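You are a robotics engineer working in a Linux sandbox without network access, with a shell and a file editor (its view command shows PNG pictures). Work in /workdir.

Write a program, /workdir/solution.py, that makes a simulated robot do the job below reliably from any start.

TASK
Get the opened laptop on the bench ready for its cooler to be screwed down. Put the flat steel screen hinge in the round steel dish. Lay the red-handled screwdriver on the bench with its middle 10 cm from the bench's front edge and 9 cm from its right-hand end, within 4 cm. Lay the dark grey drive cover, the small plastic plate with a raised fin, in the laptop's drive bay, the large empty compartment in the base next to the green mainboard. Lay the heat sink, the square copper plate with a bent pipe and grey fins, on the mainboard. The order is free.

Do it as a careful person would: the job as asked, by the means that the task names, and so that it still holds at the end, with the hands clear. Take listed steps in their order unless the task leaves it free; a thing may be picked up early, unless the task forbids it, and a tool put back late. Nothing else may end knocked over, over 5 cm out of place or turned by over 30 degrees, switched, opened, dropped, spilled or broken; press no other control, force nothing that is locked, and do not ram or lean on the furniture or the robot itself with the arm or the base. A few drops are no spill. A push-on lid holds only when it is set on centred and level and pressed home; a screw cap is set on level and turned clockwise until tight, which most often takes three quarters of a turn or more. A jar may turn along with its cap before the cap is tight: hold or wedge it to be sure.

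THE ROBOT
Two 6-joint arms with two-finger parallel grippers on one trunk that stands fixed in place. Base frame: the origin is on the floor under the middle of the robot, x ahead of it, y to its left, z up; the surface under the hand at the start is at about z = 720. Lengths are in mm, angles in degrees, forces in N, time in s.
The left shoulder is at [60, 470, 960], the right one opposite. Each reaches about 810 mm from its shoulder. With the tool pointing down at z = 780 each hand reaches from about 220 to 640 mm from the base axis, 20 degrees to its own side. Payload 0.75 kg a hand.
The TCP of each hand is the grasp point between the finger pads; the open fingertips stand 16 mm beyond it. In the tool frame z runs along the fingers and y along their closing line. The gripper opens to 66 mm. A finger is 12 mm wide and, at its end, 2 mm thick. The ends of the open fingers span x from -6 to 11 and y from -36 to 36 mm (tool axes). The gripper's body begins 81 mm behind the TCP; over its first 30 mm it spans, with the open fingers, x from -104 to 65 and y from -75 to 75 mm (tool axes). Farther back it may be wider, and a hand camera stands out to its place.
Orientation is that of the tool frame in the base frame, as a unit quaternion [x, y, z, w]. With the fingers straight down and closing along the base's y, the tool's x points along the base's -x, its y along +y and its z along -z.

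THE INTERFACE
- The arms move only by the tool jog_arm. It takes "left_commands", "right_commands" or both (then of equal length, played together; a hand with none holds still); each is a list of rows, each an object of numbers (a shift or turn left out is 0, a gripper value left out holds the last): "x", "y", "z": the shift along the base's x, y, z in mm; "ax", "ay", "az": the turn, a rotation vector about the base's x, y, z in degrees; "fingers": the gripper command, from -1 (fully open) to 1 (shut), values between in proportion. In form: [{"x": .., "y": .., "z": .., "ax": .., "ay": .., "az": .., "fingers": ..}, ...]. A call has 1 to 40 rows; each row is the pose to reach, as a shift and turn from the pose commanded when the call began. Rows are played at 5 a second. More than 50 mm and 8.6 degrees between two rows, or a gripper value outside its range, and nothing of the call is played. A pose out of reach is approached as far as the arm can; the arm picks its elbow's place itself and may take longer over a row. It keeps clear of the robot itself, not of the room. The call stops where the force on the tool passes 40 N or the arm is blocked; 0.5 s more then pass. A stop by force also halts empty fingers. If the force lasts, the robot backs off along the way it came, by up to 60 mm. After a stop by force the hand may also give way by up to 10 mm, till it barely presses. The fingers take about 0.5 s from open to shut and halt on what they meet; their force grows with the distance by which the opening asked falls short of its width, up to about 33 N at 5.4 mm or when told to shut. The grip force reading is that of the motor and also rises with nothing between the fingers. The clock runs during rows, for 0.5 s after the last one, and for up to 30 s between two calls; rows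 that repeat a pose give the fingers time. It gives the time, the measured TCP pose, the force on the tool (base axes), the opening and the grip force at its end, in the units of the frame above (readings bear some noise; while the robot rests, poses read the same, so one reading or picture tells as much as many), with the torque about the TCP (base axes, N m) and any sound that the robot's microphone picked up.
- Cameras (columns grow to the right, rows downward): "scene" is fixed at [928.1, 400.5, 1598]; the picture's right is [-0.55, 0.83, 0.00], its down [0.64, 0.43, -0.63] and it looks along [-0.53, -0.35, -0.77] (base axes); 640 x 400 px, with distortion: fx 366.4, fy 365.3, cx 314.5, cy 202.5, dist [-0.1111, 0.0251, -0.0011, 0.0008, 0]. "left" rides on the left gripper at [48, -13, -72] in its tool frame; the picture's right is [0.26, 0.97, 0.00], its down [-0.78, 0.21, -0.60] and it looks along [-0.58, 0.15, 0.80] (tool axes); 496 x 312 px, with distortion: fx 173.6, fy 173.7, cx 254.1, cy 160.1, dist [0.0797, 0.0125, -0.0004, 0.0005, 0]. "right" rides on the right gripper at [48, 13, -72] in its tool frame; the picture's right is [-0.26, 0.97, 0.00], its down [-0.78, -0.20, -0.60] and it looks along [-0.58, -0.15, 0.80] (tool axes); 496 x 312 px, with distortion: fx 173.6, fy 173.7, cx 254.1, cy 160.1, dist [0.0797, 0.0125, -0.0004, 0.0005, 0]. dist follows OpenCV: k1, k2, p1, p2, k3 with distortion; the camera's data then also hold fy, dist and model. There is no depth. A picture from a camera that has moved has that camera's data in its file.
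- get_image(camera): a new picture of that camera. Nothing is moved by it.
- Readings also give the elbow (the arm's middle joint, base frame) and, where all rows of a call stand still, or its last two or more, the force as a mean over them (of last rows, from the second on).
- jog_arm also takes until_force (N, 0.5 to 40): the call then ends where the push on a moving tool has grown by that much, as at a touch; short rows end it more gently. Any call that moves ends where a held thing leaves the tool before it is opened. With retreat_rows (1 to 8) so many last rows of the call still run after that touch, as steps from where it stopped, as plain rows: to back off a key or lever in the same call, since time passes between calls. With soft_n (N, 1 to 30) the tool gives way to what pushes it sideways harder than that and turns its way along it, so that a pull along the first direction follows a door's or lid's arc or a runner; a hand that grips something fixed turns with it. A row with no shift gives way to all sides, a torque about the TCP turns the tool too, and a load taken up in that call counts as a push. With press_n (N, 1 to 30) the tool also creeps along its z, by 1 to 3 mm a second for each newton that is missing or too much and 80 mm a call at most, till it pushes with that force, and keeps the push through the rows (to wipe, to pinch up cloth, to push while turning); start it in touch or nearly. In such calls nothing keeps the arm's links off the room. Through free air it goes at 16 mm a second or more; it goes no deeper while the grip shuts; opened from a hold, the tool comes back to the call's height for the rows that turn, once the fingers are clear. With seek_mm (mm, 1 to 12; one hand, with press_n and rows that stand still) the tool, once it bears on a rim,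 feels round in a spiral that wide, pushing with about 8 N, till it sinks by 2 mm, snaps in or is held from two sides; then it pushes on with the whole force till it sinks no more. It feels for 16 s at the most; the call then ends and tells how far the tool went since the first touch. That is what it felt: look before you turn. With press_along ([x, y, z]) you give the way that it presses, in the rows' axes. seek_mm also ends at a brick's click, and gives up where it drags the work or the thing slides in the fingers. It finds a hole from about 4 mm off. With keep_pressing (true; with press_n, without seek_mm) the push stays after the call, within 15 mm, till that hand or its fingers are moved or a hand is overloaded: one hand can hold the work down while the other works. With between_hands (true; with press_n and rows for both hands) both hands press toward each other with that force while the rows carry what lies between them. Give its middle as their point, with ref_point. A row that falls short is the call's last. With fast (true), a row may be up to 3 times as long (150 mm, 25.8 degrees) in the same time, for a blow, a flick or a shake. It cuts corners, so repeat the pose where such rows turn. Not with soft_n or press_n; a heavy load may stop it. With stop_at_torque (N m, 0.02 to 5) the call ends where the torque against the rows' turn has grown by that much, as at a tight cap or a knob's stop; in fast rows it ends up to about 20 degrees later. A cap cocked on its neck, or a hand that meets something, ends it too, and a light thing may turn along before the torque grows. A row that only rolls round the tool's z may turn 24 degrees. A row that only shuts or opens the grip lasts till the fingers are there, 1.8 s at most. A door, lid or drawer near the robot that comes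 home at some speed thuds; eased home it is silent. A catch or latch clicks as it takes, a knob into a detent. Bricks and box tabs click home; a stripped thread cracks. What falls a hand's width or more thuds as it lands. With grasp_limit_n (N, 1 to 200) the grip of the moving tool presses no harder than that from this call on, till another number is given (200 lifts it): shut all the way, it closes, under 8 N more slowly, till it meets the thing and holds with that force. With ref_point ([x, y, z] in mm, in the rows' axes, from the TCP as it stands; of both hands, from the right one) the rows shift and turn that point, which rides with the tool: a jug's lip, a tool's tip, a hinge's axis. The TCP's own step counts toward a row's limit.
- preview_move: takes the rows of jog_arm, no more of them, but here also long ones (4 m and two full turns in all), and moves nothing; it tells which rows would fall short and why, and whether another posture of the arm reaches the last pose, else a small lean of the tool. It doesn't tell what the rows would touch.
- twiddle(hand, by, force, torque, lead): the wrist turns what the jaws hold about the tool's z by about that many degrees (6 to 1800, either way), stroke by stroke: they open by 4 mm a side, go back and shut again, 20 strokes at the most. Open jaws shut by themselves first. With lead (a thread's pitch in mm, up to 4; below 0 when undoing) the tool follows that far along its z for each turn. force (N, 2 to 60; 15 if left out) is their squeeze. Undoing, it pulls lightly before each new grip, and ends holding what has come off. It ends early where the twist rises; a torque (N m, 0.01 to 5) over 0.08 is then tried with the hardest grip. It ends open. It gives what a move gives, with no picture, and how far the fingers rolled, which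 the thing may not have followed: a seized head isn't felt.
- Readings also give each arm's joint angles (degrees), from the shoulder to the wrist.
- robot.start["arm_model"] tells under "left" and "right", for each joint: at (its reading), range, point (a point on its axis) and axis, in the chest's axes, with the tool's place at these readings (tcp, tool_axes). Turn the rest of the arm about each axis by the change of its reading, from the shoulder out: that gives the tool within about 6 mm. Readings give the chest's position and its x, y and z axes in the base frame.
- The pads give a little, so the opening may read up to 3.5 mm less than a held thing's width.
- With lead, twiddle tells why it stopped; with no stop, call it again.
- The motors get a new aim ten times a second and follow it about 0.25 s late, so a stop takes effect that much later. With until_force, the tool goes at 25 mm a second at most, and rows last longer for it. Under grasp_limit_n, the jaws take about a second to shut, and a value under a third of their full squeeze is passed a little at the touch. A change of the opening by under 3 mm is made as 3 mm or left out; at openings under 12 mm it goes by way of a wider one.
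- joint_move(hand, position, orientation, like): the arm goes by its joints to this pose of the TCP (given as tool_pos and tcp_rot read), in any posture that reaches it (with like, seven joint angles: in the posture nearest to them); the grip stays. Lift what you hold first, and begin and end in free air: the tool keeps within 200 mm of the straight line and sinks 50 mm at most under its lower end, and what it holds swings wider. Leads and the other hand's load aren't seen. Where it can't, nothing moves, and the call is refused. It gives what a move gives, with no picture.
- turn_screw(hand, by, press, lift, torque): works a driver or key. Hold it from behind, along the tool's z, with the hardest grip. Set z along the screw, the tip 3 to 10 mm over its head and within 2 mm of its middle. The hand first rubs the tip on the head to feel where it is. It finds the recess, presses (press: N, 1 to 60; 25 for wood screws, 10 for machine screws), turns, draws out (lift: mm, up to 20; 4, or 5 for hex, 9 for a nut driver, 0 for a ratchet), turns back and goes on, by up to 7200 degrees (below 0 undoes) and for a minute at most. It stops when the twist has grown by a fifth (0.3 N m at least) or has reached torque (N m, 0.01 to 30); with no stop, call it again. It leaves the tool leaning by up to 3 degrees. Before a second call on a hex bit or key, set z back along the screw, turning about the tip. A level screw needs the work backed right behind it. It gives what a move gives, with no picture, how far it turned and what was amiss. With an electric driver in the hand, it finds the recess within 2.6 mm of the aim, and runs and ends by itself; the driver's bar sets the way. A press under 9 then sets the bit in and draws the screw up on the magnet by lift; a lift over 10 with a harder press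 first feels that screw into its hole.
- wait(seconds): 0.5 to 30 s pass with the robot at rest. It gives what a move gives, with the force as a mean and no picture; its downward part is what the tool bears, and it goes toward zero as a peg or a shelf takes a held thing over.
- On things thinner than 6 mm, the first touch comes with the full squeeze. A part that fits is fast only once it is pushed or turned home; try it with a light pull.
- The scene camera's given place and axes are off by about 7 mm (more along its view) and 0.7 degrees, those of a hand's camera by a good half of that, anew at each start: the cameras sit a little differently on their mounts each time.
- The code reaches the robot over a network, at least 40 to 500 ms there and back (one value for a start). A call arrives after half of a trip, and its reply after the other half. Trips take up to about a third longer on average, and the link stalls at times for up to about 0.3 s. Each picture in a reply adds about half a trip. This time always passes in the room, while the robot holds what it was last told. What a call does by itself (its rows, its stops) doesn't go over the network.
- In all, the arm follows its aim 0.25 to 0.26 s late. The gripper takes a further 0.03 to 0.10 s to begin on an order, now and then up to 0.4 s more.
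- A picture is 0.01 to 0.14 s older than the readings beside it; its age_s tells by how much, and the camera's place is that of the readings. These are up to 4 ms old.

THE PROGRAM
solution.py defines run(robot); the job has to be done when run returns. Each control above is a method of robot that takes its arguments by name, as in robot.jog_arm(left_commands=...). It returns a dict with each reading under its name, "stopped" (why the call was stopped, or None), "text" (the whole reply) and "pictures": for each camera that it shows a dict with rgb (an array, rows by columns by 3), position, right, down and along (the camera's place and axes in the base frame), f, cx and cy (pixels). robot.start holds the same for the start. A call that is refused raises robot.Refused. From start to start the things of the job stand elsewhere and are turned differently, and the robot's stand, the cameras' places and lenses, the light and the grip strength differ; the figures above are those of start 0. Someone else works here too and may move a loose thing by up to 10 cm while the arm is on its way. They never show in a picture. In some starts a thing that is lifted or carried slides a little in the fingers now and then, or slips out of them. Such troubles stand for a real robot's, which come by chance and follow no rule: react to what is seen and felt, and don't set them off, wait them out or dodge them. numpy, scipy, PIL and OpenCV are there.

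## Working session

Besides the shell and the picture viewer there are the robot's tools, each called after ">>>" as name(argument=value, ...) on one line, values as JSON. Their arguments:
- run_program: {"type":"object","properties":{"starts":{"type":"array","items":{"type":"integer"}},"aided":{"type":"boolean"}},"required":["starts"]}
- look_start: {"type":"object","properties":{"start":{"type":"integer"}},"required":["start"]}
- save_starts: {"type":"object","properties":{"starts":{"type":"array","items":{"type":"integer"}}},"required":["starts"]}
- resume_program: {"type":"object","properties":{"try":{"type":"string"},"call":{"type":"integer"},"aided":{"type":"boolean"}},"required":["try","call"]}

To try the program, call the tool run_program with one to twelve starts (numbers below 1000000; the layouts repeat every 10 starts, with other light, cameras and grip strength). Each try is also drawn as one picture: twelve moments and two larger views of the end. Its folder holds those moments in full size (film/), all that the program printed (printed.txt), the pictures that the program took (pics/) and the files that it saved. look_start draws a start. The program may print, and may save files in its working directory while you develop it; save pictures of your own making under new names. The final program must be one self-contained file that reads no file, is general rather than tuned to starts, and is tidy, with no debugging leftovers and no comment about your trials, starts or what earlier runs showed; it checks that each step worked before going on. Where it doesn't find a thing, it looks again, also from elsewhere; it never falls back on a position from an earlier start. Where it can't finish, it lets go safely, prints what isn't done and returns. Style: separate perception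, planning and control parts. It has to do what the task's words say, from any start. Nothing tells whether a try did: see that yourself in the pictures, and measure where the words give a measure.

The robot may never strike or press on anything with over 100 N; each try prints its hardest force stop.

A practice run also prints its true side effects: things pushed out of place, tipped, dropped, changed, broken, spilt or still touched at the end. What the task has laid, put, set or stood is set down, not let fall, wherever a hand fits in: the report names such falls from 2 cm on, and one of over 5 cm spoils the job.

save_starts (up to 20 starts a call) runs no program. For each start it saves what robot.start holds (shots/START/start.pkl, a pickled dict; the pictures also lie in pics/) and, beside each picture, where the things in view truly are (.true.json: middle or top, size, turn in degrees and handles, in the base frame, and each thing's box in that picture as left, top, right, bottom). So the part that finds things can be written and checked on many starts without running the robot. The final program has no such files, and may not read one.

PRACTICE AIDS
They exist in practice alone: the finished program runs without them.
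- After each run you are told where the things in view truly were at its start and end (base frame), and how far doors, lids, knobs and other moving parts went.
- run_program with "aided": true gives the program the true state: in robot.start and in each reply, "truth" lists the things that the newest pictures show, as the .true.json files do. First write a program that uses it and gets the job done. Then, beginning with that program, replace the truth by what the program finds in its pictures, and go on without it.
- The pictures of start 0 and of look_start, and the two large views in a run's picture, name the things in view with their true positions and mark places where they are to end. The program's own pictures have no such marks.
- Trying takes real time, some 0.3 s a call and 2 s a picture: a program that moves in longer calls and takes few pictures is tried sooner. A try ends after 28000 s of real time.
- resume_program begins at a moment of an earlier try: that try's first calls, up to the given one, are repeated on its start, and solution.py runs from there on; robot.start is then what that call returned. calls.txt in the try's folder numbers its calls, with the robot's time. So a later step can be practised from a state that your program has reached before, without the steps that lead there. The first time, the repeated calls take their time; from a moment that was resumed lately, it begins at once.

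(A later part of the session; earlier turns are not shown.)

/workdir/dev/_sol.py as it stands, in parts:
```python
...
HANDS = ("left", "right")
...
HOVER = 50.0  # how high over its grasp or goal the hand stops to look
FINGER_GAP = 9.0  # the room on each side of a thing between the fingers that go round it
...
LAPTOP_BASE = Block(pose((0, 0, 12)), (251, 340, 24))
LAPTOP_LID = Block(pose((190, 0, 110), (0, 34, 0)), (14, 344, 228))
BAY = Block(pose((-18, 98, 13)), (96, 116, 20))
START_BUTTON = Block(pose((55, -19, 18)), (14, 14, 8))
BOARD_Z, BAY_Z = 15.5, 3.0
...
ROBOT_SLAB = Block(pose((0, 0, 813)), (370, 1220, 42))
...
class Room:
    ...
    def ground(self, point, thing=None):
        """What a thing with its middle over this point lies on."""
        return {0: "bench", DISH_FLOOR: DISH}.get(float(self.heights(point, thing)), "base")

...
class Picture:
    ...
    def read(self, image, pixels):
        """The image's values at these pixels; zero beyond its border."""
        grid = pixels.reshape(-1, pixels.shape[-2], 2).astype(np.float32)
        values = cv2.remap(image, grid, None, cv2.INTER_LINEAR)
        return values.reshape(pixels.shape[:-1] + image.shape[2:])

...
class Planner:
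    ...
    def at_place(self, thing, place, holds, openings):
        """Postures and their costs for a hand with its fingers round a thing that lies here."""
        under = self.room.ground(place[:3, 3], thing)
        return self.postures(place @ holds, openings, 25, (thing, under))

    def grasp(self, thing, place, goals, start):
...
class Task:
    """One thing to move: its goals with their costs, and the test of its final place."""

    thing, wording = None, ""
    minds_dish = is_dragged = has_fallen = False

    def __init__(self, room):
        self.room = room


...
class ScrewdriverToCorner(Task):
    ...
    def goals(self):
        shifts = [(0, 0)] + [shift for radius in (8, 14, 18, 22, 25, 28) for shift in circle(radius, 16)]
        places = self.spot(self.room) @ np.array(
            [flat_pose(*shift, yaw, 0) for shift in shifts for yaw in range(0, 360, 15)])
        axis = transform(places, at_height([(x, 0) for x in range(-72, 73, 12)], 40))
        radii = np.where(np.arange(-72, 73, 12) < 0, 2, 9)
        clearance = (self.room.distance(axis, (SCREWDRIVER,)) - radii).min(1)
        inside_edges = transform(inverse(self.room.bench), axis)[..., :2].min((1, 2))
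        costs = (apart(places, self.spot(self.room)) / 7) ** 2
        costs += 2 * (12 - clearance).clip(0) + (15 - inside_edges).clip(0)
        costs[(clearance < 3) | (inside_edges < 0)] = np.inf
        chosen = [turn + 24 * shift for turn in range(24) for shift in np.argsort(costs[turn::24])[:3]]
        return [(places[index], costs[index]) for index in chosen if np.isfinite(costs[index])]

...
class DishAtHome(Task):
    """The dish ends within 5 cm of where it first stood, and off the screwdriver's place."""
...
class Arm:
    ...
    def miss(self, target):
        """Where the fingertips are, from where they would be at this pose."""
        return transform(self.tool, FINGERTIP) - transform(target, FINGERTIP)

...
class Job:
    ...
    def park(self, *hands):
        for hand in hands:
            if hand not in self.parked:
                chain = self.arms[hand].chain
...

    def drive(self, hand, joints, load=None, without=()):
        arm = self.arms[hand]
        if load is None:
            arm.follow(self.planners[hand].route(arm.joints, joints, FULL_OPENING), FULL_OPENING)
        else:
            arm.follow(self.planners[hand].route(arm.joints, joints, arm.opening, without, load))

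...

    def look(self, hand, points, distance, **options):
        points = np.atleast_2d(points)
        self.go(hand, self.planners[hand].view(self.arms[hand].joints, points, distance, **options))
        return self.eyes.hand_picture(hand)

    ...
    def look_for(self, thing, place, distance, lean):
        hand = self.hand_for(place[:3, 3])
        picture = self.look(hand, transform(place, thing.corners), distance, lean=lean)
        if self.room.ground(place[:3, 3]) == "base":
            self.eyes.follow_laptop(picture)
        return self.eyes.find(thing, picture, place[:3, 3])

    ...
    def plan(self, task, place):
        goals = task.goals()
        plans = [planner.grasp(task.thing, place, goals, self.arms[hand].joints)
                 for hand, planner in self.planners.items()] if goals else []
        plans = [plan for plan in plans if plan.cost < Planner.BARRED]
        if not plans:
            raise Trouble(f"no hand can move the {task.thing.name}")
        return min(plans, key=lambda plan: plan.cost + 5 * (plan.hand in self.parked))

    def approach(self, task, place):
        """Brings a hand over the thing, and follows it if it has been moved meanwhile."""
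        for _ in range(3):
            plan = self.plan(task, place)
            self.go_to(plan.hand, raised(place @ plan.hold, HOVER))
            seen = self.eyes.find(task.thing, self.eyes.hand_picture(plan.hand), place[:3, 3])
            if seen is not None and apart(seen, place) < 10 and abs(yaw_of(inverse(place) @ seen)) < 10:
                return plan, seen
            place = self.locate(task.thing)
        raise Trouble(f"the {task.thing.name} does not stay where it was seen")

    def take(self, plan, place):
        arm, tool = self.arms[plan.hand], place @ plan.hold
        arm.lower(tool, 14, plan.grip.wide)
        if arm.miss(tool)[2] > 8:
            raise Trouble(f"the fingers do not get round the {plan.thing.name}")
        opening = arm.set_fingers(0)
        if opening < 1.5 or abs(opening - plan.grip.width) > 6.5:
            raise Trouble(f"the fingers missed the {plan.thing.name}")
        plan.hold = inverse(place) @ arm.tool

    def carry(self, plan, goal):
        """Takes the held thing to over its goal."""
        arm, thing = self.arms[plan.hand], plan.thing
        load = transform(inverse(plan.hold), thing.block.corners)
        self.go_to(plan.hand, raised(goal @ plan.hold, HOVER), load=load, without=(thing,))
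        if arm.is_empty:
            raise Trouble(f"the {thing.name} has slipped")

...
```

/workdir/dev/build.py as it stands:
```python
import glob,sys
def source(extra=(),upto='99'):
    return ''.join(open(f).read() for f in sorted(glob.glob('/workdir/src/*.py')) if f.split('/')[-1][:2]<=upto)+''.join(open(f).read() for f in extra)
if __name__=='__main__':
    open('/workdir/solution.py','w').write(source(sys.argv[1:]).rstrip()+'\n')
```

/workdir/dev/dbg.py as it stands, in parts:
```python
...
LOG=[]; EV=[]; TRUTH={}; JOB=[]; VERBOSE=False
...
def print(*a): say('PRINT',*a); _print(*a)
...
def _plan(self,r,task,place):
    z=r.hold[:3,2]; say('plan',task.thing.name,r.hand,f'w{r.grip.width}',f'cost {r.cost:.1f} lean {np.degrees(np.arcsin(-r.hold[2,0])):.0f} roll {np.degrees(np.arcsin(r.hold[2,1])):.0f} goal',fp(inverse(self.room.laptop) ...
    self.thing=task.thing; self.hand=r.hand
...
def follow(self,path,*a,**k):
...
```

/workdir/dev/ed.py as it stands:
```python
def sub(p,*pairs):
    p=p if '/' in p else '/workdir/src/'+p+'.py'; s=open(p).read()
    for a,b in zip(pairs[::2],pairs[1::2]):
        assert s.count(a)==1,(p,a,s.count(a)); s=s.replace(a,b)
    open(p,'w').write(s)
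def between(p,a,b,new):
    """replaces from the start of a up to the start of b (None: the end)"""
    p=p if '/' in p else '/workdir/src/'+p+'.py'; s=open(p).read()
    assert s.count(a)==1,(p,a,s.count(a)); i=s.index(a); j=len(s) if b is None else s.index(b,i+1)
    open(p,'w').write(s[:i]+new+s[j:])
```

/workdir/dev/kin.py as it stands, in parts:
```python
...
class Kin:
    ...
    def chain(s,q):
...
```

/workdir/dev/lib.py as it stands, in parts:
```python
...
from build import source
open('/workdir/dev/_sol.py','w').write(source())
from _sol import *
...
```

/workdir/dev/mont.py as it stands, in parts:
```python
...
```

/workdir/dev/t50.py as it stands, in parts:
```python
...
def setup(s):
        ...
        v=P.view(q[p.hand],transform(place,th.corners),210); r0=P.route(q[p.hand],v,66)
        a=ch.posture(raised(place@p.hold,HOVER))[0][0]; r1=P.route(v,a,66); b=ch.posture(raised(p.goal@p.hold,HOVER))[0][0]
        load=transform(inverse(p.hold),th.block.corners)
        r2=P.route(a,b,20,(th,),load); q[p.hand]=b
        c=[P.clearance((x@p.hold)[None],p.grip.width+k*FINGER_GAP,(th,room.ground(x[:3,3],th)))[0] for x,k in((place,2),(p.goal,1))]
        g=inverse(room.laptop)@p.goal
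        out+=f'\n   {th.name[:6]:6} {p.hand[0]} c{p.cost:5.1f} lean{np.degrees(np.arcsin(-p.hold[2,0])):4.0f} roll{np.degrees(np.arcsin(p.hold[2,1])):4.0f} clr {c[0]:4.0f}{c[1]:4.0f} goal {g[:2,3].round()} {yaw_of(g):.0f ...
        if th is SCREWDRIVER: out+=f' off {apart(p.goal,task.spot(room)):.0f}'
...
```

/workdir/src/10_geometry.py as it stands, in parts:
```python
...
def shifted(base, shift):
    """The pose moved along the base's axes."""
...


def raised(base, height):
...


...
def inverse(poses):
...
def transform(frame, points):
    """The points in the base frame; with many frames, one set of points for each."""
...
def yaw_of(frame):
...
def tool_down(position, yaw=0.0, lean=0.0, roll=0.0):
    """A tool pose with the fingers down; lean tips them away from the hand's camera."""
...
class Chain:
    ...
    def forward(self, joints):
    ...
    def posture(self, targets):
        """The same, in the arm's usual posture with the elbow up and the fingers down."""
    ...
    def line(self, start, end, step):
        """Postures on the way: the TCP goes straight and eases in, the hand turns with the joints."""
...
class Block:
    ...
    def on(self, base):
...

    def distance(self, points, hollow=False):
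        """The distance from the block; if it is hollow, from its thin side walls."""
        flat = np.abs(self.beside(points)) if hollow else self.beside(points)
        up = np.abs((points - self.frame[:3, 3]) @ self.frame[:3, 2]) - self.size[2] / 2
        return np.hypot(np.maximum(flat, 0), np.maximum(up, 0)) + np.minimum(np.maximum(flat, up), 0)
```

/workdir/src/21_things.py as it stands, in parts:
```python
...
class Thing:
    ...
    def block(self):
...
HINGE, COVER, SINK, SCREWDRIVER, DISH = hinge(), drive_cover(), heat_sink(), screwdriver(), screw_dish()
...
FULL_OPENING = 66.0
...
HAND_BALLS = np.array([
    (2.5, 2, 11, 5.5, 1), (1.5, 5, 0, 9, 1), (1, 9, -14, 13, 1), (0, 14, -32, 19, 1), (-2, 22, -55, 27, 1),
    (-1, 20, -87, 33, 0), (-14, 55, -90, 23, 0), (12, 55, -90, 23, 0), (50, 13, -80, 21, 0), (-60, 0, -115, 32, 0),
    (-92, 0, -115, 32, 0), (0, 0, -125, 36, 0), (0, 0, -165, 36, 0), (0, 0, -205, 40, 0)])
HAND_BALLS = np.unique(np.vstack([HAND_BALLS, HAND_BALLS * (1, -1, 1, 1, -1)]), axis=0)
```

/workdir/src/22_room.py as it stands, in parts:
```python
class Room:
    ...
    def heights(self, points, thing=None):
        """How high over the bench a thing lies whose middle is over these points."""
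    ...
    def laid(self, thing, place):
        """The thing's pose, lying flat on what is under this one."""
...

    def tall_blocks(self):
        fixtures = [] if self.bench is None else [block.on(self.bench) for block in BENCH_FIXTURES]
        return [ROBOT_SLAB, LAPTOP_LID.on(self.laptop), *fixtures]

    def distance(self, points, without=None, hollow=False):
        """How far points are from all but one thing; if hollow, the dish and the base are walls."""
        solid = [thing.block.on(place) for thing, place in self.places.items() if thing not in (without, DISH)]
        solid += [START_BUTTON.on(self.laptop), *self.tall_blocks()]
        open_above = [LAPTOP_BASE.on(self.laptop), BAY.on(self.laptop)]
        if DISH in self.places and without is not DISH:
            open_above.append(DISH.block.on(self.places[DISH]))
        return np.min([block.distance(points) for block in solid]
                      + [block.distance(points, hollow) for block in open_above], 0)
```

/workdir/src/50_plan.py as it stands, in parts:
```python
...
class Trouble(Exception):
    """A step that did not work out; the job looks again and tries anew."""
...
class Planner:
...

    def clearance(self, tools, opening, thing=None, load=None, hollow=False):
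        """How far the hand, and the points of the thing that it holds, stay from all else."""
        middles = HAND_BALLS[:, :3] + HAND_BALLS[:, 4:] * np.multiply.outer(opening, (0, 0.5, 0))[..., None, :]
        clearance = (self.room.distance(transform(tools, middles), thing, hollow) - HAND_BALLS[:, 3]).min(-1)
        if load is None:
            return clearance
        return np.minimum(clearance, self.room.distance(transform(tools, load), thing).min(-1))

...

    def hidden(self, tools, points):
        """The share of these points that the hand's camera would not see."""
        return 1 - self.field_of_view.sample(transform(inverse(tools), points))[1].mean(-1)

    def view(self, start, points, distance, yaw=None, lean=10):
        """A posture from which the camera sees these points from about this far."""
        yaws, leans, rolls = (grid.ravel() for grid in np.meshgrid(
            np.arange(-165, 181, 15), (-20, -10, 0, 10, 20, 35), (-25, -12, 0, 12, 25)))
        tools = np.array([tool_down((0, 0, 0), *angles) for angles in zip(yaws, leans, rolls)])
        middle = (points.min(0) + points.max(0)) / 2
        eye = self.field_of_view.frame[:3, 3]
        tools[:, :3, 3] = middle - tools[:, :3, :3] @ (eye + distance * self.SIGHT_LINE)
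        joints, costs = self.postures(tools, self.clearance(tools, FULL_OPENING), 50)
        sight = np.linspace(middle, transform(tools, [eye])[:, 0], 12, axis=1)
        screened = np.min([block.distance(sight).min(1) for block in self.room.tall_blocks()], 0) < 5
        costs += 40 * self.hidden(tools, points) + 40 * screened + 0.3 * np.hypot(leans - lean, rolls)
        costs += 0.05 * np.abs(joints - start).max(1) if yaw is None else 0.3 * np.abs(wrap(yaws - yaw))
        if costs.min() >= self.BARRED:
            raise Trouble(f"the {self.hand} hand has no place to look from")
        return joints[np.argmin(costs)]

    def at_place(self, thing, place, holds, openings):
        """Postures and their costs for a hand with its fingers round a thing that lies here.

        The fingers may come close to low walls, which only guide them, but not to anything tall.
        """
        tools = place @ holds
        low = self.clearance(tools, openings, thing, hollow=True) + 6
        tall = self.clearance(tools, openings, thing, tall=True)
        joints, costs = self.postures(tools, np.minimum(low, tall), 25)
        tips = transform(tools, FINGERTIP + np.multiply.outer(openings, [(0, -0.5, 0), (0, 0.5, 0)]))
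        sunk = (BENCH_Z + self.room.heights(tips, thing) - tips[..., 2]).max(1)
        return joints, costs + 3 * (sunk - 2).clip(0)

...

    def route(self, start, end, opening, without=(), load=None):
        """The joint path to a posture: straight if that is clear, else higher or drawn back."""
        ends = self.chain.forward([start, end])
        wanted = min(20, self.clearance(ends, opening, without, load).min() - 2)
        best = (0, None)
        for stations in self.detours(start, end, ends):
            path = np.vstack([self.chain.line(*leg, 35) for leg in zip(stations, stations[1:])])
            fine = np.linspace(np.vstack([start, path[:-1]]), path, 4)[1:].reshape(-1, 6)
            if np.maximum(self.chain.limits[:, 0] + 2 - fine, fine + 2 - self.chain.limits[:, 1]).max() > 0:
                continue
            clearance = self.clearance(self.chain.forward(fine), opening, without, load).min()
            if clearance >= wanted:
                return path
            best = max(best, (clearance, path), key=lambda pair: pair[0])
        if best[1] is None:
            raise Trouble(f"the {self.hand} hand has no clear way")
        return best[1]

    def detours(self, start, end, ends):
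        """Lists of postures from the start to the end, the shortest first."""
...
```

```bash
cd /workdir/dev; python3 - <<'E'
from ed import *
between('22_room','    def distance(',None,'''    def distances(self, points, without=None, hollow=False):
        """How far points are from what is tall, and from what is low but for one thing.

        If hollow, only the walls of the dish, the laptop's base and its bay count.
        """
        blocks = {thing: thing.block.on(place) for thing, place in self.places.items() if thing is not without}
        low = [block.distance(points, hollow and thing is DISH) for thing, block in blocks.items()]
        low += [block.on(self.laptop).distance(points, hollow) for block in (LAPTOP_BASE, BAY)]
        tall = [block.distance(points) for block in self.tall_blocks()]
        return np.array([np.min(tall, 0), np.min(low, 0)])


''')
sub('22_room','return [ROBOT_SLAB, LAPTOP_LID.on(self.laptop), *fixtures]','return [ROBOT_SLAB, LAPTOP_LID.on(self.laptop), START_BUTTON.on(self.laptop), *fixtures]',
'    def tall_blocks(self):\n','    def fixed_blocks(self):\n        """What the hands must never touch."""\n','self.tall_blocks()]','self.fixed_blocks()]',
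'from what is tall, and from what is low but for one thing.','from the fixed blocks, and from the low things but for one.','tall = [','fixed = [','np.min(tall, 0)','np.min(fixed, 0)')
between('50_plan','    def clearance(','    def hidden(','''    def clearances(self, tools, opening, thing=None, hollow=False):
        """For each pose, how far the hand stays from the fixed blocks and from the low things."""
        middles = HAND_BALLS[:, :3] + HAND_BALLS[:, 4:] * np.multiply.outer(opening, (0, 0.5, 0))[..., None, :]
        return (self.room.distances(transform(tools, middles), thing, hollow) - HAND_BALLS[:, 3]).min(-1)

    def postures(self, tools, clearances, wanted):
        """Joint angles for these poses, and a cost for strain and for less clearance than wanted."""
        joints, misses = self.chain.posture(tools)
        strain = np.maximum(self.EASY_LOW - joints, joints - self.EASY_HIGH).max(1).clip(0)
        barred = (misses > 1) | (strain > 8) | (clearances[0] < 0) | (clearances[1] < -20)
        least = clearances.min(0)
        costs = 2 * strain + 25 * (1 - least / wanted).clip(0) ** 2 + 8 * (-least).clip(0)
        return joints, costs + self.BARRED * barred

''')
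sub('50_plan',"self.clearance(tools, FULL_OPENING), 50","self.clearances(tools, FULL_OPENING), 50","self.room.tall_blocks()","self.room.fixed_blocks()",
'''that lies here.

        The fingers may come close to low walls, which only guide them, but not to anything tall.
        """
        tools = place @ holds
        low = self.clearance(tools, openings, thing, hollow=True) + 6
        tall = self.clearance(tools, openings, thing, tall=True)
        joints, costs = self.postures(tools, np.minimum(low, tall), 25)
''','''that lies here."""
        tools = place @ holds
        joints, costs = self.postures(tools, self.clearances(tools, openings, thing, hollow=True), 25)
''',
'''    def route(self, start, end, opening, without=(), load=None):
        """The joint path to a posture: straight if that is clear, else higher or drawn back."""
        ends = self.chain.forward([start, end])
        wanted = min(20, self.clearance(ends, opening, without, load).min() - 2)
''','''    def clearance_on_way(self, tools, opening, plan):
        """The least clearance of the hand, and of what it holds by the plan, at these poses."""
        if plan is None:
            return self.clearances(tools, opening).min()
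        load = transform(tools @ inverse(plan.hold), plan.thing.block.corners)
        return min(self.clearances(tools, opening, plan.thing).min(), self.room.distances(load, plan.thing).min())

    def route(self, start, end, opening, plan=None):
        """The joint path to a posture: straight if that is clear, else higher or drawn back."""
        ends = self.chain.forward([start, end])
        wanted = min(20, self.clearance_on_way(ends, opening, plan) - 2)
''',"self.clearance(self.chain.forward(fine), opening, without, load).min()","self.clearance_on_way(self.chain.forward(fine), opening, plan)")
sub('51_tasks',"self.room.distance(axis, (SCREWDRIVER,)) - radii","self.room.distances(axis, SCREWDRIVER).min(0) - radii",
'''    minds_dish = is_dragged = has_fallen = False

    def __init__(self, room):
        self.room = room
''','''    minds_dish = is_dragged = False

    def __init__(self, room):
        self.room, self.failed_plans = room, []
        self.is_in_doubt = self.has_fallen = False
''')
between('70_job','    def drive(','    def look(','''    def drive(self, hand, joints, plan=None):
        """Takes a hand to a posture: open, or with the thing that it holds by the plan."""
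        arm = self.arms[hand]
        path = self.planners[hand].route(arm.joints, joints, arm.opening if plan else FULL_OPENING, plan)
        arm.follow(path, None if plan else FULL_OPENING)

    def go(self, hand, joints, plan=None):
        """The same, with the other hand out of its way."""
        self.park(HANDS[hand == HANDS[0]])
        self.parked.discard(hand)
        self.drive(hand, joints, plan)

    def go_to(self, hand, tool, plan=None):
        self.go(hand, self.arms[hand].chain.posture(tool)[0][0], plan)

''')
sub('70_job','''self.room.ground(place[:3, 3]) == "base"''','''self.room.heights(place[:3, 3]) in (BOARD_Z, BAY_Z)''',
"self.arms[hand].joints)\n                 for hand","self.arms[hand].joints, task.failed_plans)\n                 for hand",
"raised(place @ plan.hold, HOVER))\n            seen","raised(place @ plan.reach, HOVER))\n            seen",
"self.arms[plan.hand], place @ plan.hold\n","self.arms[plan.hand], place @ plan.reach\n","arm.miss(tool)[2] > 8","arm.miss(tool)[2] > 10",
"plan.hold = inverse(place) @ arm.tool","plan.hold = plan.hold @ inverse(tool) @ arm.tool",
'''        arm, thing = self.arms[plan.hand], plan.thing
        load = transform(inverse(plan.hold), thing.block.corners)
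        self.go_to(plan.hand, raised(goal @ plan.hold, HOVER), load=load, without=(thing,))
        if arm.is_empty:
            raise Trouble(f"the {thing.name} has slipped")''','''        self.go_to(plan.hand, raised(goal @ plan.hold, HOVER), plan)
        if self.arms[plan.hand].is_empty:
            raise Trouble(f"the {plan.thing.name} has slipped")''')
s=open('t50.py').read()
s=s.replace("a=ch.posture(raised(place@p.hold","a=ch.posture(raised(place@p.reach").replace("P.route(a,b,20,(th,),load)","P.route(a,b,20,p)").replace("c=[P.clearance((x@p.hold)[None],p.grip.width+k*FINGER_GAP,(th,room.ground(x[:3,3],th)))[0] for x,k in((place,2),(p.goal,1))]","c=[P.clearances(x[None],w,th,True).min() for x,w in((place@p.reach,p.grip.wide),(p.goal@p.hold,p.grip.loose))]").replace("P.clearance(ch.forward(r2),20,(th,),load).min()","P.clearance_on_way(ch.forward(r2),20,p)").replace("p.hold[2,","p.reach[2,").replace("J3 {a[2]:.0f} {b[2]:.0f} J6 {a[5]:.0f} {b[5]:.0f}","g{th.grips.index(p.grip)}")
open('t50.py','w').write(s)
sub('/workdir/dev/dbg.py',"np.arcsin(-r.hold[2,0])","np.arcsin(-r.reach[2,0])","np.arcsin(r.hold[2,1])","np.arcsin(r.reach[2,1])")
E
time python3 t50.py | cut -c1-110
```

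```text
0
   dish   r c  1.9 lean   0 roll   0 clr   72  42 goal [ -47. -361.] 0 rows 13 10 4 zmax 97 rclr 77 g1
   hinge  r c  3.2 lean   0 roll   0 clr   26  18 goal [ -47. -361.] -30 rows 9 4 9 zmax 83 rclr 23 g0
   screwd r c 42.0 lean  -8 roll  14 clr   44  15 goal [ -87. -442.] -45 rows 10 41 42 zmax 95 rclr 15 g0 off 
   heat s l c  6.9 lean   8 roll   0 clr   42  26 goal [-23. -66.] 48 rows 13 8 27 zmax 83 rclr 25 g0
   drive  l c 26.6 lean   0 roll   5 clr   23   2 goal [-12.  94.] -90 rows 16 27 14 zmax 81 rclr 19 g0 7s
1
   dish   r c  1.9 lean   0 roll   0 clr  114  92 goal [ -51. -362.] 0 rows 13 10 4 zmax 97 rclr 113 g1
   hinge  r c  3.3 lean   0 roll   0 clr   26  18 goal [ -51. -362.] -30 rows 9 4 9 zmax 83 rclr 23 g0
   screwd r c 46.2 lean  -8 roll  14 clr   57  14 goal [ -87. -442.] -45 rows 11 10 22 zmax 95 rclr 12 g0 off 
   heat s l c  5.8 lean   8 roll   5 clr   91  27 goal [-23. -66.] 48 rows 13 26 17 zmax 85 rclr 33 g0
   drive  l c 25.4 lean   0 roll  -5 clr   26   2 goal [-12.  94.] -90 rows 15 13 11 zmax 81 rclr 29 g0 7s
2
   hinge  r c  3.3 lean   0 roll   0 clr   26  18 goal [-111. -332.] -30 rows 4 17 9 zmax 83 rclr 23 g0
   screwd r c  8.1 lean  -8 roll  14 clr   23  26 goal [ -70. -422.] 0 rows 12 13 34 zmax 95 rclr 14 g0 off 8
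   heat s l c  3.6 lean   0 roll   0 clr   85  24 goal [-23. -66.] 48 rows 17 4 18 zmax 83 rclr 29 g0
   drive  l c 30.4 lean   8 roll   5 clr   18   2 goal [-24. 102.] 90 rows 13 7 13 zmax 81 rclr 22 g0 6s
3
   hinge  r c  3.1 lean   0 roll   0 clr   26  18 goal [ -37. -283.] -30 rows 5 12 7 zmax 83 rclr 23 g0
   screwd r c  7.8 lean -16 roll   5 clr   30  22 goal [ -76. -416.] 165 rows 6 38 21 zmax 92 rclr 33 g0 off 0
   heat s l c  9.7 lean  16 roll   0 clr   26  26 goal [-23. -66.] 48 rows 12 9 34 zmax 83 rclr 21 g0
   drive  l c 34.5 lean   8 roll  -5 clr   11   2 goal [-24. 102.] 90 rows 11 14 10 zmax 81 rclr 26 g0 7s
4
   hinge  r c  3.1 lean   0 roll   0 clr   26  18 goal [ -70. -269.] -30 rows 4 17 6 zmax 83 rclr 23 g0
   screwd r c  2.6 lean   0 roll   5 clr   53  25 goal [ -76. -416.] 165 rows 7 10 23 zmax 93 rclr 33 g0 off 0
   heat s l c  5.6 lean   8 roll   0 clr  103  26 goal [-23. -66.] 48 rows 16 4 19 zmax 83 rclr 29 g0
   drive  l c 24.5 lean   0 roll   0 clr   52   1 goal [-12.  94.] -90 rows 11 17 15 zmax 105 rclr 18 g0 8s
5
   hinge  r c  5.6 lean   8 roll   5 clr   24  19 goal [-106. -269.] -30 rows 12 6 7 zmax 85 rclr 22 g0
   screwd r c  6.3 lean   8 roll -14 clr   48  33 goal [ -76. -416.] -150 rows 7 18 13 zmax 71 rclr 28 g0 off 
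   heat s l c  5.0 lean   8 roll   0 clr   49  26 goal [-23. -66.] 48 rows 12 4 16 zmax 83 rclr 27 g0
   drive  l c 27.5 lean   8 roll  -5 clr   22   2 goal [-24. 102.] 90 rows 15 8 12 zmax 81 rclr 21 g0 9s
6
   hinge  r c  5.5 lean   8 roll   5 clr   24  19 goal [-122. -258.] -30 rows 12 6 7 zmax 85 rclr 21 g0
   screwd r c  6.1 lean  16 roll  -5 clr   65 101 goal [ -76. -416.] -90 rows 8 14 22 zmax 93 rclr 21 g0 off 0
   heat s l c  8.9 lean   8 roll  -5 clr   78  27 goal [-23. -66.] 48 rows 15 7 28 zmax 85 rclr 20 g0
   drive  l c 35.4 lean -16 roll  -5 clr   25   1 goal [-24. 102.] 90 rows 14 15 11 zmax 80 rclr 23 g2 9sTraceback (most recent call last):
  File "/workdir/dev/t50.py", line 28, in <module>
    r2=P.route(a,b,20,p); q[p.hand]=b
  File "/workdir/dev/_sol.py", line 1298, in route
    raise Trouble(f"the {self.hand} hand has no clear way")
_sol.Trouble: the right hand has no clear way

real	1m2.119s
user	1m1.016s
sys	0m1.053s
```

```bash
cd /workdir/dev; python3 - <<'E'
from ed import *
sub('50_plan','''        least = clearances.min(0)
        costs = 2 * strain + 25 * (1 - least / wanted).clip(0) ** 2 + 8 * (-least).clip(0)
        return joints, costs + self.BARRED * barred
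''','''        tightness = (1 - clearances / [[wanted], [0.7 * wanted]]).clip(0)
        costs = 2 * strain + 25 * (tightness ** 2).sum(0) + 8 * (-clearances[1]).clip(0)
        return joints, costs + self.BARRED * barred
''')
E
cat > t56.py <<'E'
from t50 import *
J=setup(7); room=J.room; t=DishAtHome(room,room.places[DISH]); room.places[DISH]=t.goal; room.places.pop(HINGE)
task=ScrewdriverToCorner(room); place=room.places[SCREWDRIVER]; p=J.plan(task,place); P=J.planners[p.hand]; ch=P.chain
a=ch.posture(raised(place@p.reach,HOVER))[0][0]; b=ch.posture(raised(p.goal@p.hold,HOVER))[0][0]; print(a,b,p.cost,yaw_of(p.goal))
ends=ch.forward([a,b]); print(P.clearance_on_way(ends,20,p))
for st in P.detours(a,b,ends):
    path=np.vstack([ch.line(*leg,35) for leg in zip(st,st[1:])]); print(len(st),len(path),path.min(0).round(),path.max(0).round(),P.clearances(ch.forward(path),20,SCREWDRIVER).min(1),P.clearance_on_way(ch.forward(path),20,p))
E
python3 t56.py
```

```text
[ 28.51  53.46  59.69 -19.54  47.52 153.58] [  7.03  17.22 131.39  48.47  32.83  -6.46] 24.435030260105368 150.0
17.894106321746843
2 29 [  7.  17.  61. -18.  33.  -6.] [ 28.  53. 131.  48.  47. 151.] [84.02 11.  ] 4.2085597919555084
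2 29 [  7.  17.  61. -18.  33.  -6.] [ 28.  53. 131.  48.  47. 151.] [84.02 11.  ] 4.2085597919555084
4 36 [  7.  13.  59. -19.  33.  -6.] [ 29.  53. 131.  48.  50. 153.] [81.89 36.03] 17.894106321746843
3 40 [  7.  17.  64. -32.  33.  -6.] [ 36.  51. 131.  48.  46. 175.] [87.28 10.2 ] 0.440806110849735
4 46 [  7.  13.  64. -34.  33.  -6.] [ 41.  51. 131.  48.  46. 181.] [88.2  31.33] 12.605718928821148
4 33 [  6.   3.  55. -19.  33.  -6.] [ 29.  52. 131.  48.  58. 153.] [87.23 37.05] 17.894106321746843
4 41 [  6.   3.  65. -27.  33.  -6.] [ 41.  50. 131.  48.  48. 173.] [92.02 37.05] 17.7885476772553
4 41 [  5.  -9.  63. -20.  33.  -6.] [ 36.  51. 131.  48.  70. 156.] [90.61 37.05] 17.894106321746843
```

```bash
cd /workdir/dev; cat > t57.py <<'E'
from t50 import *
rng=np.random.default_rng(int(sys.argv[1])); n=0; bad=0; costs=[]
for it in range(int(sys.argv[2])):
    s=it%10; J=setup(s); room=J.room; home=room.places[DISH]
    dt=DishAtHome(room,home)
    kind=[ScrewdriverToCorner,SinkOntoBoard,CoverIntoBay,DishAtHome,ScrewdriverToCorner,CoverIntoBay,SinkOntoBoard][it%7]
    task=dt if kind is DishAtHome else kind(room); th=task.thing
    if th is not DISH: room.places[DISH]=shifted(dt.goal,(*rng.normal(0,2,2),0)); room.places[HINGE]=room.laid(HINGE,room.places[DISH])
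    for k in range(100):
        a=rng.uniform(0,6.283); pl=shifted(room.places[th],(95*np.cos(a),95*np.sin(a),0)); pts=transform(pl,th.corners)
        if room.distances(pts*(1,1,0)+(0,0,725),th).min()>5 and transform(inverse(room.bench),pts)[:,:2].min()>0: break
    room.places[th]=pl; where=(inverse(room.laptop)@pl); w=f'{s} {th.name} {pl[:2,3].round()} y{yaw_of(pl):.0f}'; stage_='view'; n+=1
    try:
        h='left' if where[1,3]>0 else 'right'; P=J.planners[h]; q=P.chain.posture(tool_down(P.chain.points[0]*(0,.9,0)+(350,0,1000)))[0][0]
        v=P.view(q,transform(pl,th.corners),th.viewing); P.route(q,v,66)
        stage_='plan'; p=J.plan(task,pl); P=J.planners[p.hand]; ch=P.chain
        a,ma=ch.posture(raised(pl@p.reach,HOVER)); b,mb=ch.posture(raised(p.goal@p.hold,HOVER)); a,b=a[0],b[0]
        stage_='approach'; r1=P.route(v if p.hand==h else ch.home,a,66)
        stage_='carry'; r2=P.route(a,b,20,p) if th is not DISH else r1
        c1,c2=P.clearance_on_way(ch.forward(r1),66,None),P.clearance_on_way(ch.forward(r2),20,p) if th is not DISH else 99
        if p.cost>55 or min(c1,c2)<7 or max(ma[0],mb[0])>1 or abs(p.reach[2,1])>0.3: print(w,p.hand,f'cost {p.cost:.0f} lean{np.degrees(np.arcsin(-p.reach[2,0])):4.0f} roll{np.degrees(np.arcsin(p.reach[2,1])):4.0f} clr {c1:.0f} {c2:.0f} miss {ma[0]:.0f} {mb[0]:.0f}')
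    except Trouble as e: bad+=1; print(w,stage_,e,(a,b) if stage_ in('carry','approach') else '')
print(n,bad)
E
python3 t57.py 1 140 > /tmp/a.txt & python3 t57.py 2 140 > /tmp/b.txt; wait; cat /tmp/a.txt /tmp/b.txt
```

```text
0 screwdriver [ 643. -122.] y-157 right cost 56 lean -24 roll -24 clr 12 4 miss 0 0
4 screwdriver [ 671. -270.] y95 right cost 15 lean  -7 roll  24 clr 22 25 miss 0 0
1 screwdriver [ 641. -125.] y-38 plan no hand can move the screwdriver 
9 drive cover [597. 507.] y-7 left cost 26 lean   8 roll   5 clr 18 5 miss 0 0
2 heat sink [265. 404.] y45 left cost 6 lean   0 roll  -5 clr 43 7 miss 0 0
5 screwdriver [697. -95.] y-108 plan no hand can move the screwdriver 
8 screwdriver [ 631. -141.] y-38 right cost 30 lean   7 roll  24 clr 33 28 miss 0 0
5 screwdriver [ 706. -152.] y-108 right cost 32 lean -24 roll  24 clr 23 18 miss 0 0
6 screwdriver [684. -62.] y-131 plan no hand can move the screwdriver 
7 drive cover [680. 459.] y-137 left cost 46 lean -26 roll   5 clr 13 6 miss 0 0
9 screwdriver [670. -85.] y167 right cost 34 lean  24 roll  24 clr 29 22 miss 0 0
3 screwdriver [ 699. -115.] y-173 plan no hand can move the screwdriver 
6 screwdriver [ 713. -101.] y-131 plan no hand can move the screwdriver 
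3 screwdriver [ 740. -180.] y-173 plan no hand can move the screwdriver 
7 screwdriver [ 709. -218.] y64 plan no hand can move the screwdriver 
7 screwdriver [ 701. -301.] y64 right cost 48 lean -24 roll  24 clr 29 20 miss 0 0
1 screwdriver [ 647. -204.] y-38 right cost 83 lean   7 roll  24 clr 33 23 miss 0 0
1 screwdriver [ 650. -149.] y-38 right cost 154 lean  24 roll  24 clr 10 -3 miss 0 0
8 screwdriver [ 621. -171.] y-38 right cost 17 lean   7 roll  24 clr 31 21 miss 0 0
2 screwdriver [ 563. -102.] y-67 right cost 17 lean -15 roll  24 clr 20 0 miss 0 0
5 screwdriver [690. -82.] y-108 plan no hand can move the screwdriver 
6 screwdriver [646. -44.] y-131 plan no hand can move the screwdriver 
2 heat sink [255. 412.] y45 left cost 6 lean   0 roll  -5 clr 38 1 miss 0 0
7 screwdriver [ 639. -158.] y64 right cost 77 lean -24 roll  24 clr 9 -4 miss 0 0
140 9Traceback (most recent call last):
  File "/workdir/dev/t57.py", line 1, in <module>
    from t50 import *
  File "/workdir/dev/t50.py", line 1, in <module>
    from lib import *
  File "/workdir/dev/lib.py", line 8, in <module>
    cv2.setNumThreads(1)
    ^^^
NameError: name 'cv2' is not defined
```

```bash
cd /workdir/dev; python3 - <<'E'
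from ed import *
sub('/workdir/dev/lib.py',"open('/workdir/dev/_sol.py','w').write(source())","open(f'/tmp/_sol{os.getpid()}.py','w').write(source()); os.system(f'cp /tmp/_sol{os.getpid()}.py /workdir/dev/.s{os.getpid()}; mv /workdir/dev/.s{os.getpid()} /workdir/dev/_sol.py; rm /tmp/_sol{os.getpid()}.py')")
E
cat > t58.py <<'E'
import pickle,glob,numpy as np,sys
for f in sorted(glob.glob('/workdir/runs/0*/log.pkl')):
    if f.split('/')[3][:3]<sys.argv[1]: continue
    try: LOG,EV=pickle.load(open(f,'rb'))
    except Exception: continue
    last={}; first={}
    for i,d in enumerate(LOG):
        for t in d.get('truth') or []:
            c=t.get('centre')
            if c is None: continue
            p=last.get(t['name']); last[t['name']]=c; first.setdefault(t['name'],[c,True])
            rd=[x for x in LOG[:i+1] if 'left_tool_pos' in x][-1]
            if p is None: continue
            if abs(c[2]-p[2])>3: first[t['name']][1]=False
            if first[t['name']][1] and np.hypot(c[0]-p[0],c[1]-p[1])>8 and min(rd['left_gripper_width'],rd['right_gripper_width'])>20: print(f.split('/')[3],i,t['name'],first[t['name']][0],c,np.subtract(c,first[t['name']][0])[:2])
E
python3 t58.py 010
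```

```text
010_start0 67 steel screen hinge [365.0, -55.0, 739.0] [398.0, -29.0, 739.0] [33. 26.]
010_start0 67 green mainboard [424.0, 18.0, 734.0] [437.0, 24.0, 734.0] [13.  6.]
010_start0 67 opened laptop [451.0, 70.0, 731.0] [464.0, 71.0, 731.0] [13.  1.]
010_start0 67 silver fan rotor [532.0, 13.0, 743.0] [538.0, 25.0, 743.0] [ 6. 12.]
010_start0 67 silver blower fan [538.0, 13.0, 742.0] [544.0, 23.0, 742.0] [ 6. 10.]
010_start0 67 laptop screen lid [641.0, 69.0, 835.0] [655.0, 76.0, 835.0] [14.  7.]
010_start0 96 copper heat sink [409.0, 367.0, 725.0] [429.0, 458.0, 725.0] [20. 91.]
010_start0 97 silver fan plug [534.0, 86.0, 740.0] [568.0, 92.0, 740.0] [34.  6.]
010_start0 97 silver fan lead [535.0, 62.0, 745.0] [558.0, 70.0, 745.0] [23.  8.]
011_start0 1 screw dish [385.0, -327.0, 741.0] [410.0, -297.0, 741.0] [25. 30.]
012_start0 1 screw dish [385.0, -327.0, 741.0] [410.0, -297.0, 741.0] [25. 30.]
012_start0 20 screw dish [385.0, -327.0, 741.0] [417.0, -268.0, 741.0] [32. 59.]
014_start0 1 screw dish [385.0, -327.0, 741.0] [430.0, -207.0, 741.0] [ 45. 120.]
015_start0 1 steel screen hinge [365.0, -55.0, 739.0] [396.0, -30.0, 739.0] [31. 25.]
015_start0 1 screw dish [385.0, -327.0, 741.0] [410.0, -297.0, 741.0] [25. 30.]
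015_start0 1 green mainboard [424.0, 18.0, 734.0] [437.0, 24.0, 734.0] [13.  6.]
015_start0 1 opened laptop [451.0, 70.0, 731.0] [464.0, 71.0, 731.0] [13.  1.]
015_start0 1 silver fan rotor [532.0, 13.0, 743.0] [538.0, 25.0, 743.0] [ 6. 12.]
015_start0 1 silver blower fan [538.0, 13.0, 742.0] [544.0, 23.0, 742.0] [ 6. 10.]
015_start0 1 laptop screen lid [641.0, 69.0, 835.0] [655.0, 76.0, 835.0] [14.  7.]
016_start0 1 steel screen hinge [365.0, -55.0, 739.0] [399.0, -34.0, 741.0] [34. 21.]
016_start0 1 screw dish [385.0, -327.0, 741.0] [410.0, -297.0, 741.0] [25. 30.]
016_start0 1 green mainboard [424.0, 18.0, 734.0] [437.0, 24.0, 735.0] [13.  6.]
016_start0 1 opened laptop [451.0, 70.0, 731.0] [464.0, 71.0, 731.0] [13.  1.]
016_start0 1 silver fan rotor [532.0, 13.0, 743.0] [538.0, 25.0, 743.0] [ 6. 12.]
016_start0 1 silver blower fan [538.0, 13.0, 742.0] [544.0, 23.0, 743.0] [ 6. 10.]
016_start0 1 laptop screen lid [641.0, 69.0, 835.0] [655.0, 76.0, 835.0] [14.  7.]
018_start24 29 steel screen hinge [365.0, -55.0, 739.0] [376.0, -50.0, 739.0] [11.  5.]
021_start105 231 small screw [818.0, -293.0, 722.0] [812.0, -322.0, 722.0] [ -6. -29.]
021_start105 232 small screw [818.0, -293.0, 722.0] [818.0, -293.0, 722.0] [0. 0.]
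021_start105 232 small screw [818.0, -293.0, 722.0] [812.0, -322.0, 722.0] [ -6. -29.]
021_start105 233 small screw [818.0, -293.0, 722.0] [818.0, -293.0, 722.0] [0. 0.]
021_start105 233 small screw [818.0, -293.0, 722.0] [812.0, -322.0, 722.0] [ -6. -29.]
021_start105 234 small screw [818.0, -293.0, 722.0] [818.0, -293.0, 722.0] [0. 0.]
021_start105 234 small screw [818.0, -293.0, 722.0] [812.0, -322.0, 722.0] [ -6. -29.]
021_start105 235 small screw [818.0, -293.0, 722.0] [818.0, -293.0, 722.0] [0. 0.]
021_start105 235 small screw [818.0, -293.0, 722.0] [812.0, -322.0, 722.0] [ -6. -29.]
021_start105 236 small screw [818.0, -293.0, 722.0] [818.0, -293.0, 722.0] [0. 0.]
021_start105 236 small screw [818.0, -293.0, 722.0] [812.0, -322.0, 722.0] [ -6. -29.]
021_start105 237 small screw [818.0, -293.0, 722.0] [818.0, -293.0, 722.0] [0. 0.]
021_start105 237 small screw [818.0, -293.0, 722.0] [812.0, -322.0, 722.0] [ -6. -29.]
021_start105 243 small screw [818.0, -293.0, 722.0] [818.0, -293.0, 722.0] [0. 0.]
021_start105 391 small screw [818.0, -293.0, 722.0] [812.0, -322.0, 722.0] [ -6. -29.]
021_start105 392 small screw [818.0, -293.0, 722.0] [818.0, -293.0, 722.0] [0. 0.]
021_start105 392 small screw [818.0, -293.0, 722.0] [812.0, -322.0, 722.0] [ -6. -29.]
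021_start105 393 small screw [818.0, -293.0, 722.0] [818.0, -293.0, 722.0] [0. 0.]
021_start105 393 small screw [818.0, -293.0, 722.0] [812.0, -322.0, 722.0] [ -6. -29.]
021_start105 394 small screw [818.0, -293.0, 722.0] [818.0, -293.0, 722.0] [0. 0.]
021_start105 394 small screw [818.0, -293.0, 722.0] [812.0, -322.0, 722.0] [ -6. -29.]
021_start105 395 small screw [818.0, -293.0, 722.0] [818.0, -293.0, 722.0] [0. 0.]
021_start105 395 small screw [818.0, -293.0, 722.0] [812.0, -322.0, 722.0] [ -6. -29.]
021_start105 396 small screw [818.0, -293.0, 722.0] [818.0, -293.0, 722.0] [0. 0.]
021_start105 396 small screw [818.0, -293.0, 722.0] [812.0, -322.0, 722.0] [ -6. -29.]
021_start105 402 small screw [818.0, -293.0, 722.0] [818.0, -293.0, 722.0] [0. 0.]
021_start105 402 small screw [818.0, -293.0, 722.0] [812.0, -322.0, 722.0] [ -6. -29.]
021_start105 403 small screw [818.0, -293.0, 722.0] [818.0, -293.0, 722.0] [0. 0.]
021_start105 403 small screw [818.0, -293.0, 722.0] [812.0, -322.0, 722.0] [ -6. -29.]
021_start105 404 small screw [818.0, -293.0, 722.0] [818.0, -293.0, 722.0] [0. 0.]
021_start105 404 small screw [818.0, -293.0, 722.0] [812.0, -322.0, 722.0] [ -6. -29.]
021_start105 405 small screw [818.0, -293.0, 722.0] [818.0, -293.0, 722.0] [0. 0.]
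021_start105 405 small screw [818.0, -293.0, 722.0] [812.0, -322.0, 722.0] [ -6. -29.]
021_start105 406 small screw [818.0, -293.0, 722.0] [818.0, -293.0, 722.0] [0. 0.]
021_start105 406 small screw [818.0, -293.0, 722.0] [812.0, -322.0, 722.0] [ -6. -29.]
021_start105 407 small screw [818.0, -293.0, 722.0] [818.0, -293.0, 722.0] [0. 0.]
021_start105 407 small screw [818.0, -293.0, 722.0] [812.0, -322.0, 722.0] [ -6. -29.]
021_start105 408 small screw [818.0, -293.0, 722.0] [818.0, -293.0, 722.0] [0. 0.]
021_start105 408 small screw [818.0, -293.0, 722.0] [812.0, -322.0, 722.0] [ -6. -29.]
021_start105 409 small screw [818.0, -293.0, 722.0] [818.0, -293.0, 722.0] [0. 0.]
021_start105 409 small screw [818.0, -293.0, 722.0] [812.0, -322.0, 722.0] [ -6. -29.]
021_start105 478 small screw [818.0, -293.0, 722.0] [818.0, -293.0, 722.0] [0. 0.]
021_start105 478 small screw [818.0, -293.0, 722.0] [812.0, -322.0, 722.0] [ -6. -29.]
021_start105 479 small screw [818.0, -293.0, 722.0] [818.0, -293.0, 722.0] [0. 0.]
021_start105 479 small screw [818.0, -293.0, 722.0] [812.0, -322.0, 722.0] [ -6. -29.]
021_start105 480 small screw [818.0, -293.0, 722.0] [818.0, -293.0, 722.0] [0. 0.]
021_start105 480 small screw [818.0, -293.0, 722.0] [812.0, -322.0, 722.0] [ -6. -29.]
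021_start105 481 small screw [818.0, -293.0, 722.0] [818.0, -293.0, 722.0] [0. 0.]
021_start105 481 small screw [818.0, -293.0, 722.0] [812.0, -322.0, 722.0] [ -6. -29.]
021_start105 482 small screw [818.0, -293.0, 722.0] [818.0, -293.0, 722.0] [0. 0.]
021_start105 482 small screw [818.0, -293.0, 722.0] [812.0, -322.0, 722.0] [ -6. -29.]
021_start105 488 small screw [818.0, -293.0, 722.0] [818.0, -293.0, 722.0] [0. 0.]
021_start105 488 small screw [818.0, -293.0, 722.0] [812.0, -322.0, 722.0] [ -6. -29.]
021_start105 489 small screw [818.0, -293.0, 722.0] [818.0, -293.0, 722.0] [0. 0.]
021_start105 489 small screw [818.0, -293.0, 722.0] [812.0, -322.0, 722.0] [ -6. -29.]
021_start105 490 small screw [818.0, -293.0, 722.0] [818.0, -293.0, 722.0] [0. 0.]
021_start105 490 small screw [818.0, -293.0, 722.0] [812.0, -322.0, 722.0] [ -6. -29.]
021_start105 491 small screw [818.0, -293.0, 722.0] [818.0, -293.0, 722.0] [0. 0.]
021_start105 491 small screw [818.0, -293.0, 722.0] [812.0, -322.0, 722.0] [ -6. -29.]
021_start105 492 small screw [818.0, -293.0, 722.0] [818.0, -293.0, 722.0] [0. 0.]
021_start105 492 small screw [818.0, -293.0, 722.0] [812.0, -322.0, 722.0] [ -6. -29.]
021_start105 498 small screw [818.0, -293.0, 722.0] [818.0, -293.0, 722.0] [0. 0.]
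021_start106 127 grey drive cover [595.0, 478.0, 733.0] [614.0, 506.0, 733.0] [19. 28.]
021_start106 128 grey drive cover [595.0, 478.0, 733.0] [628.0, 528.0, 733.0] [33. 50.]
021_start106 129 grey drive cover [595.0, 478.0, 733.0] [648.0, 558.0, 733.0] [53. 80.]
```

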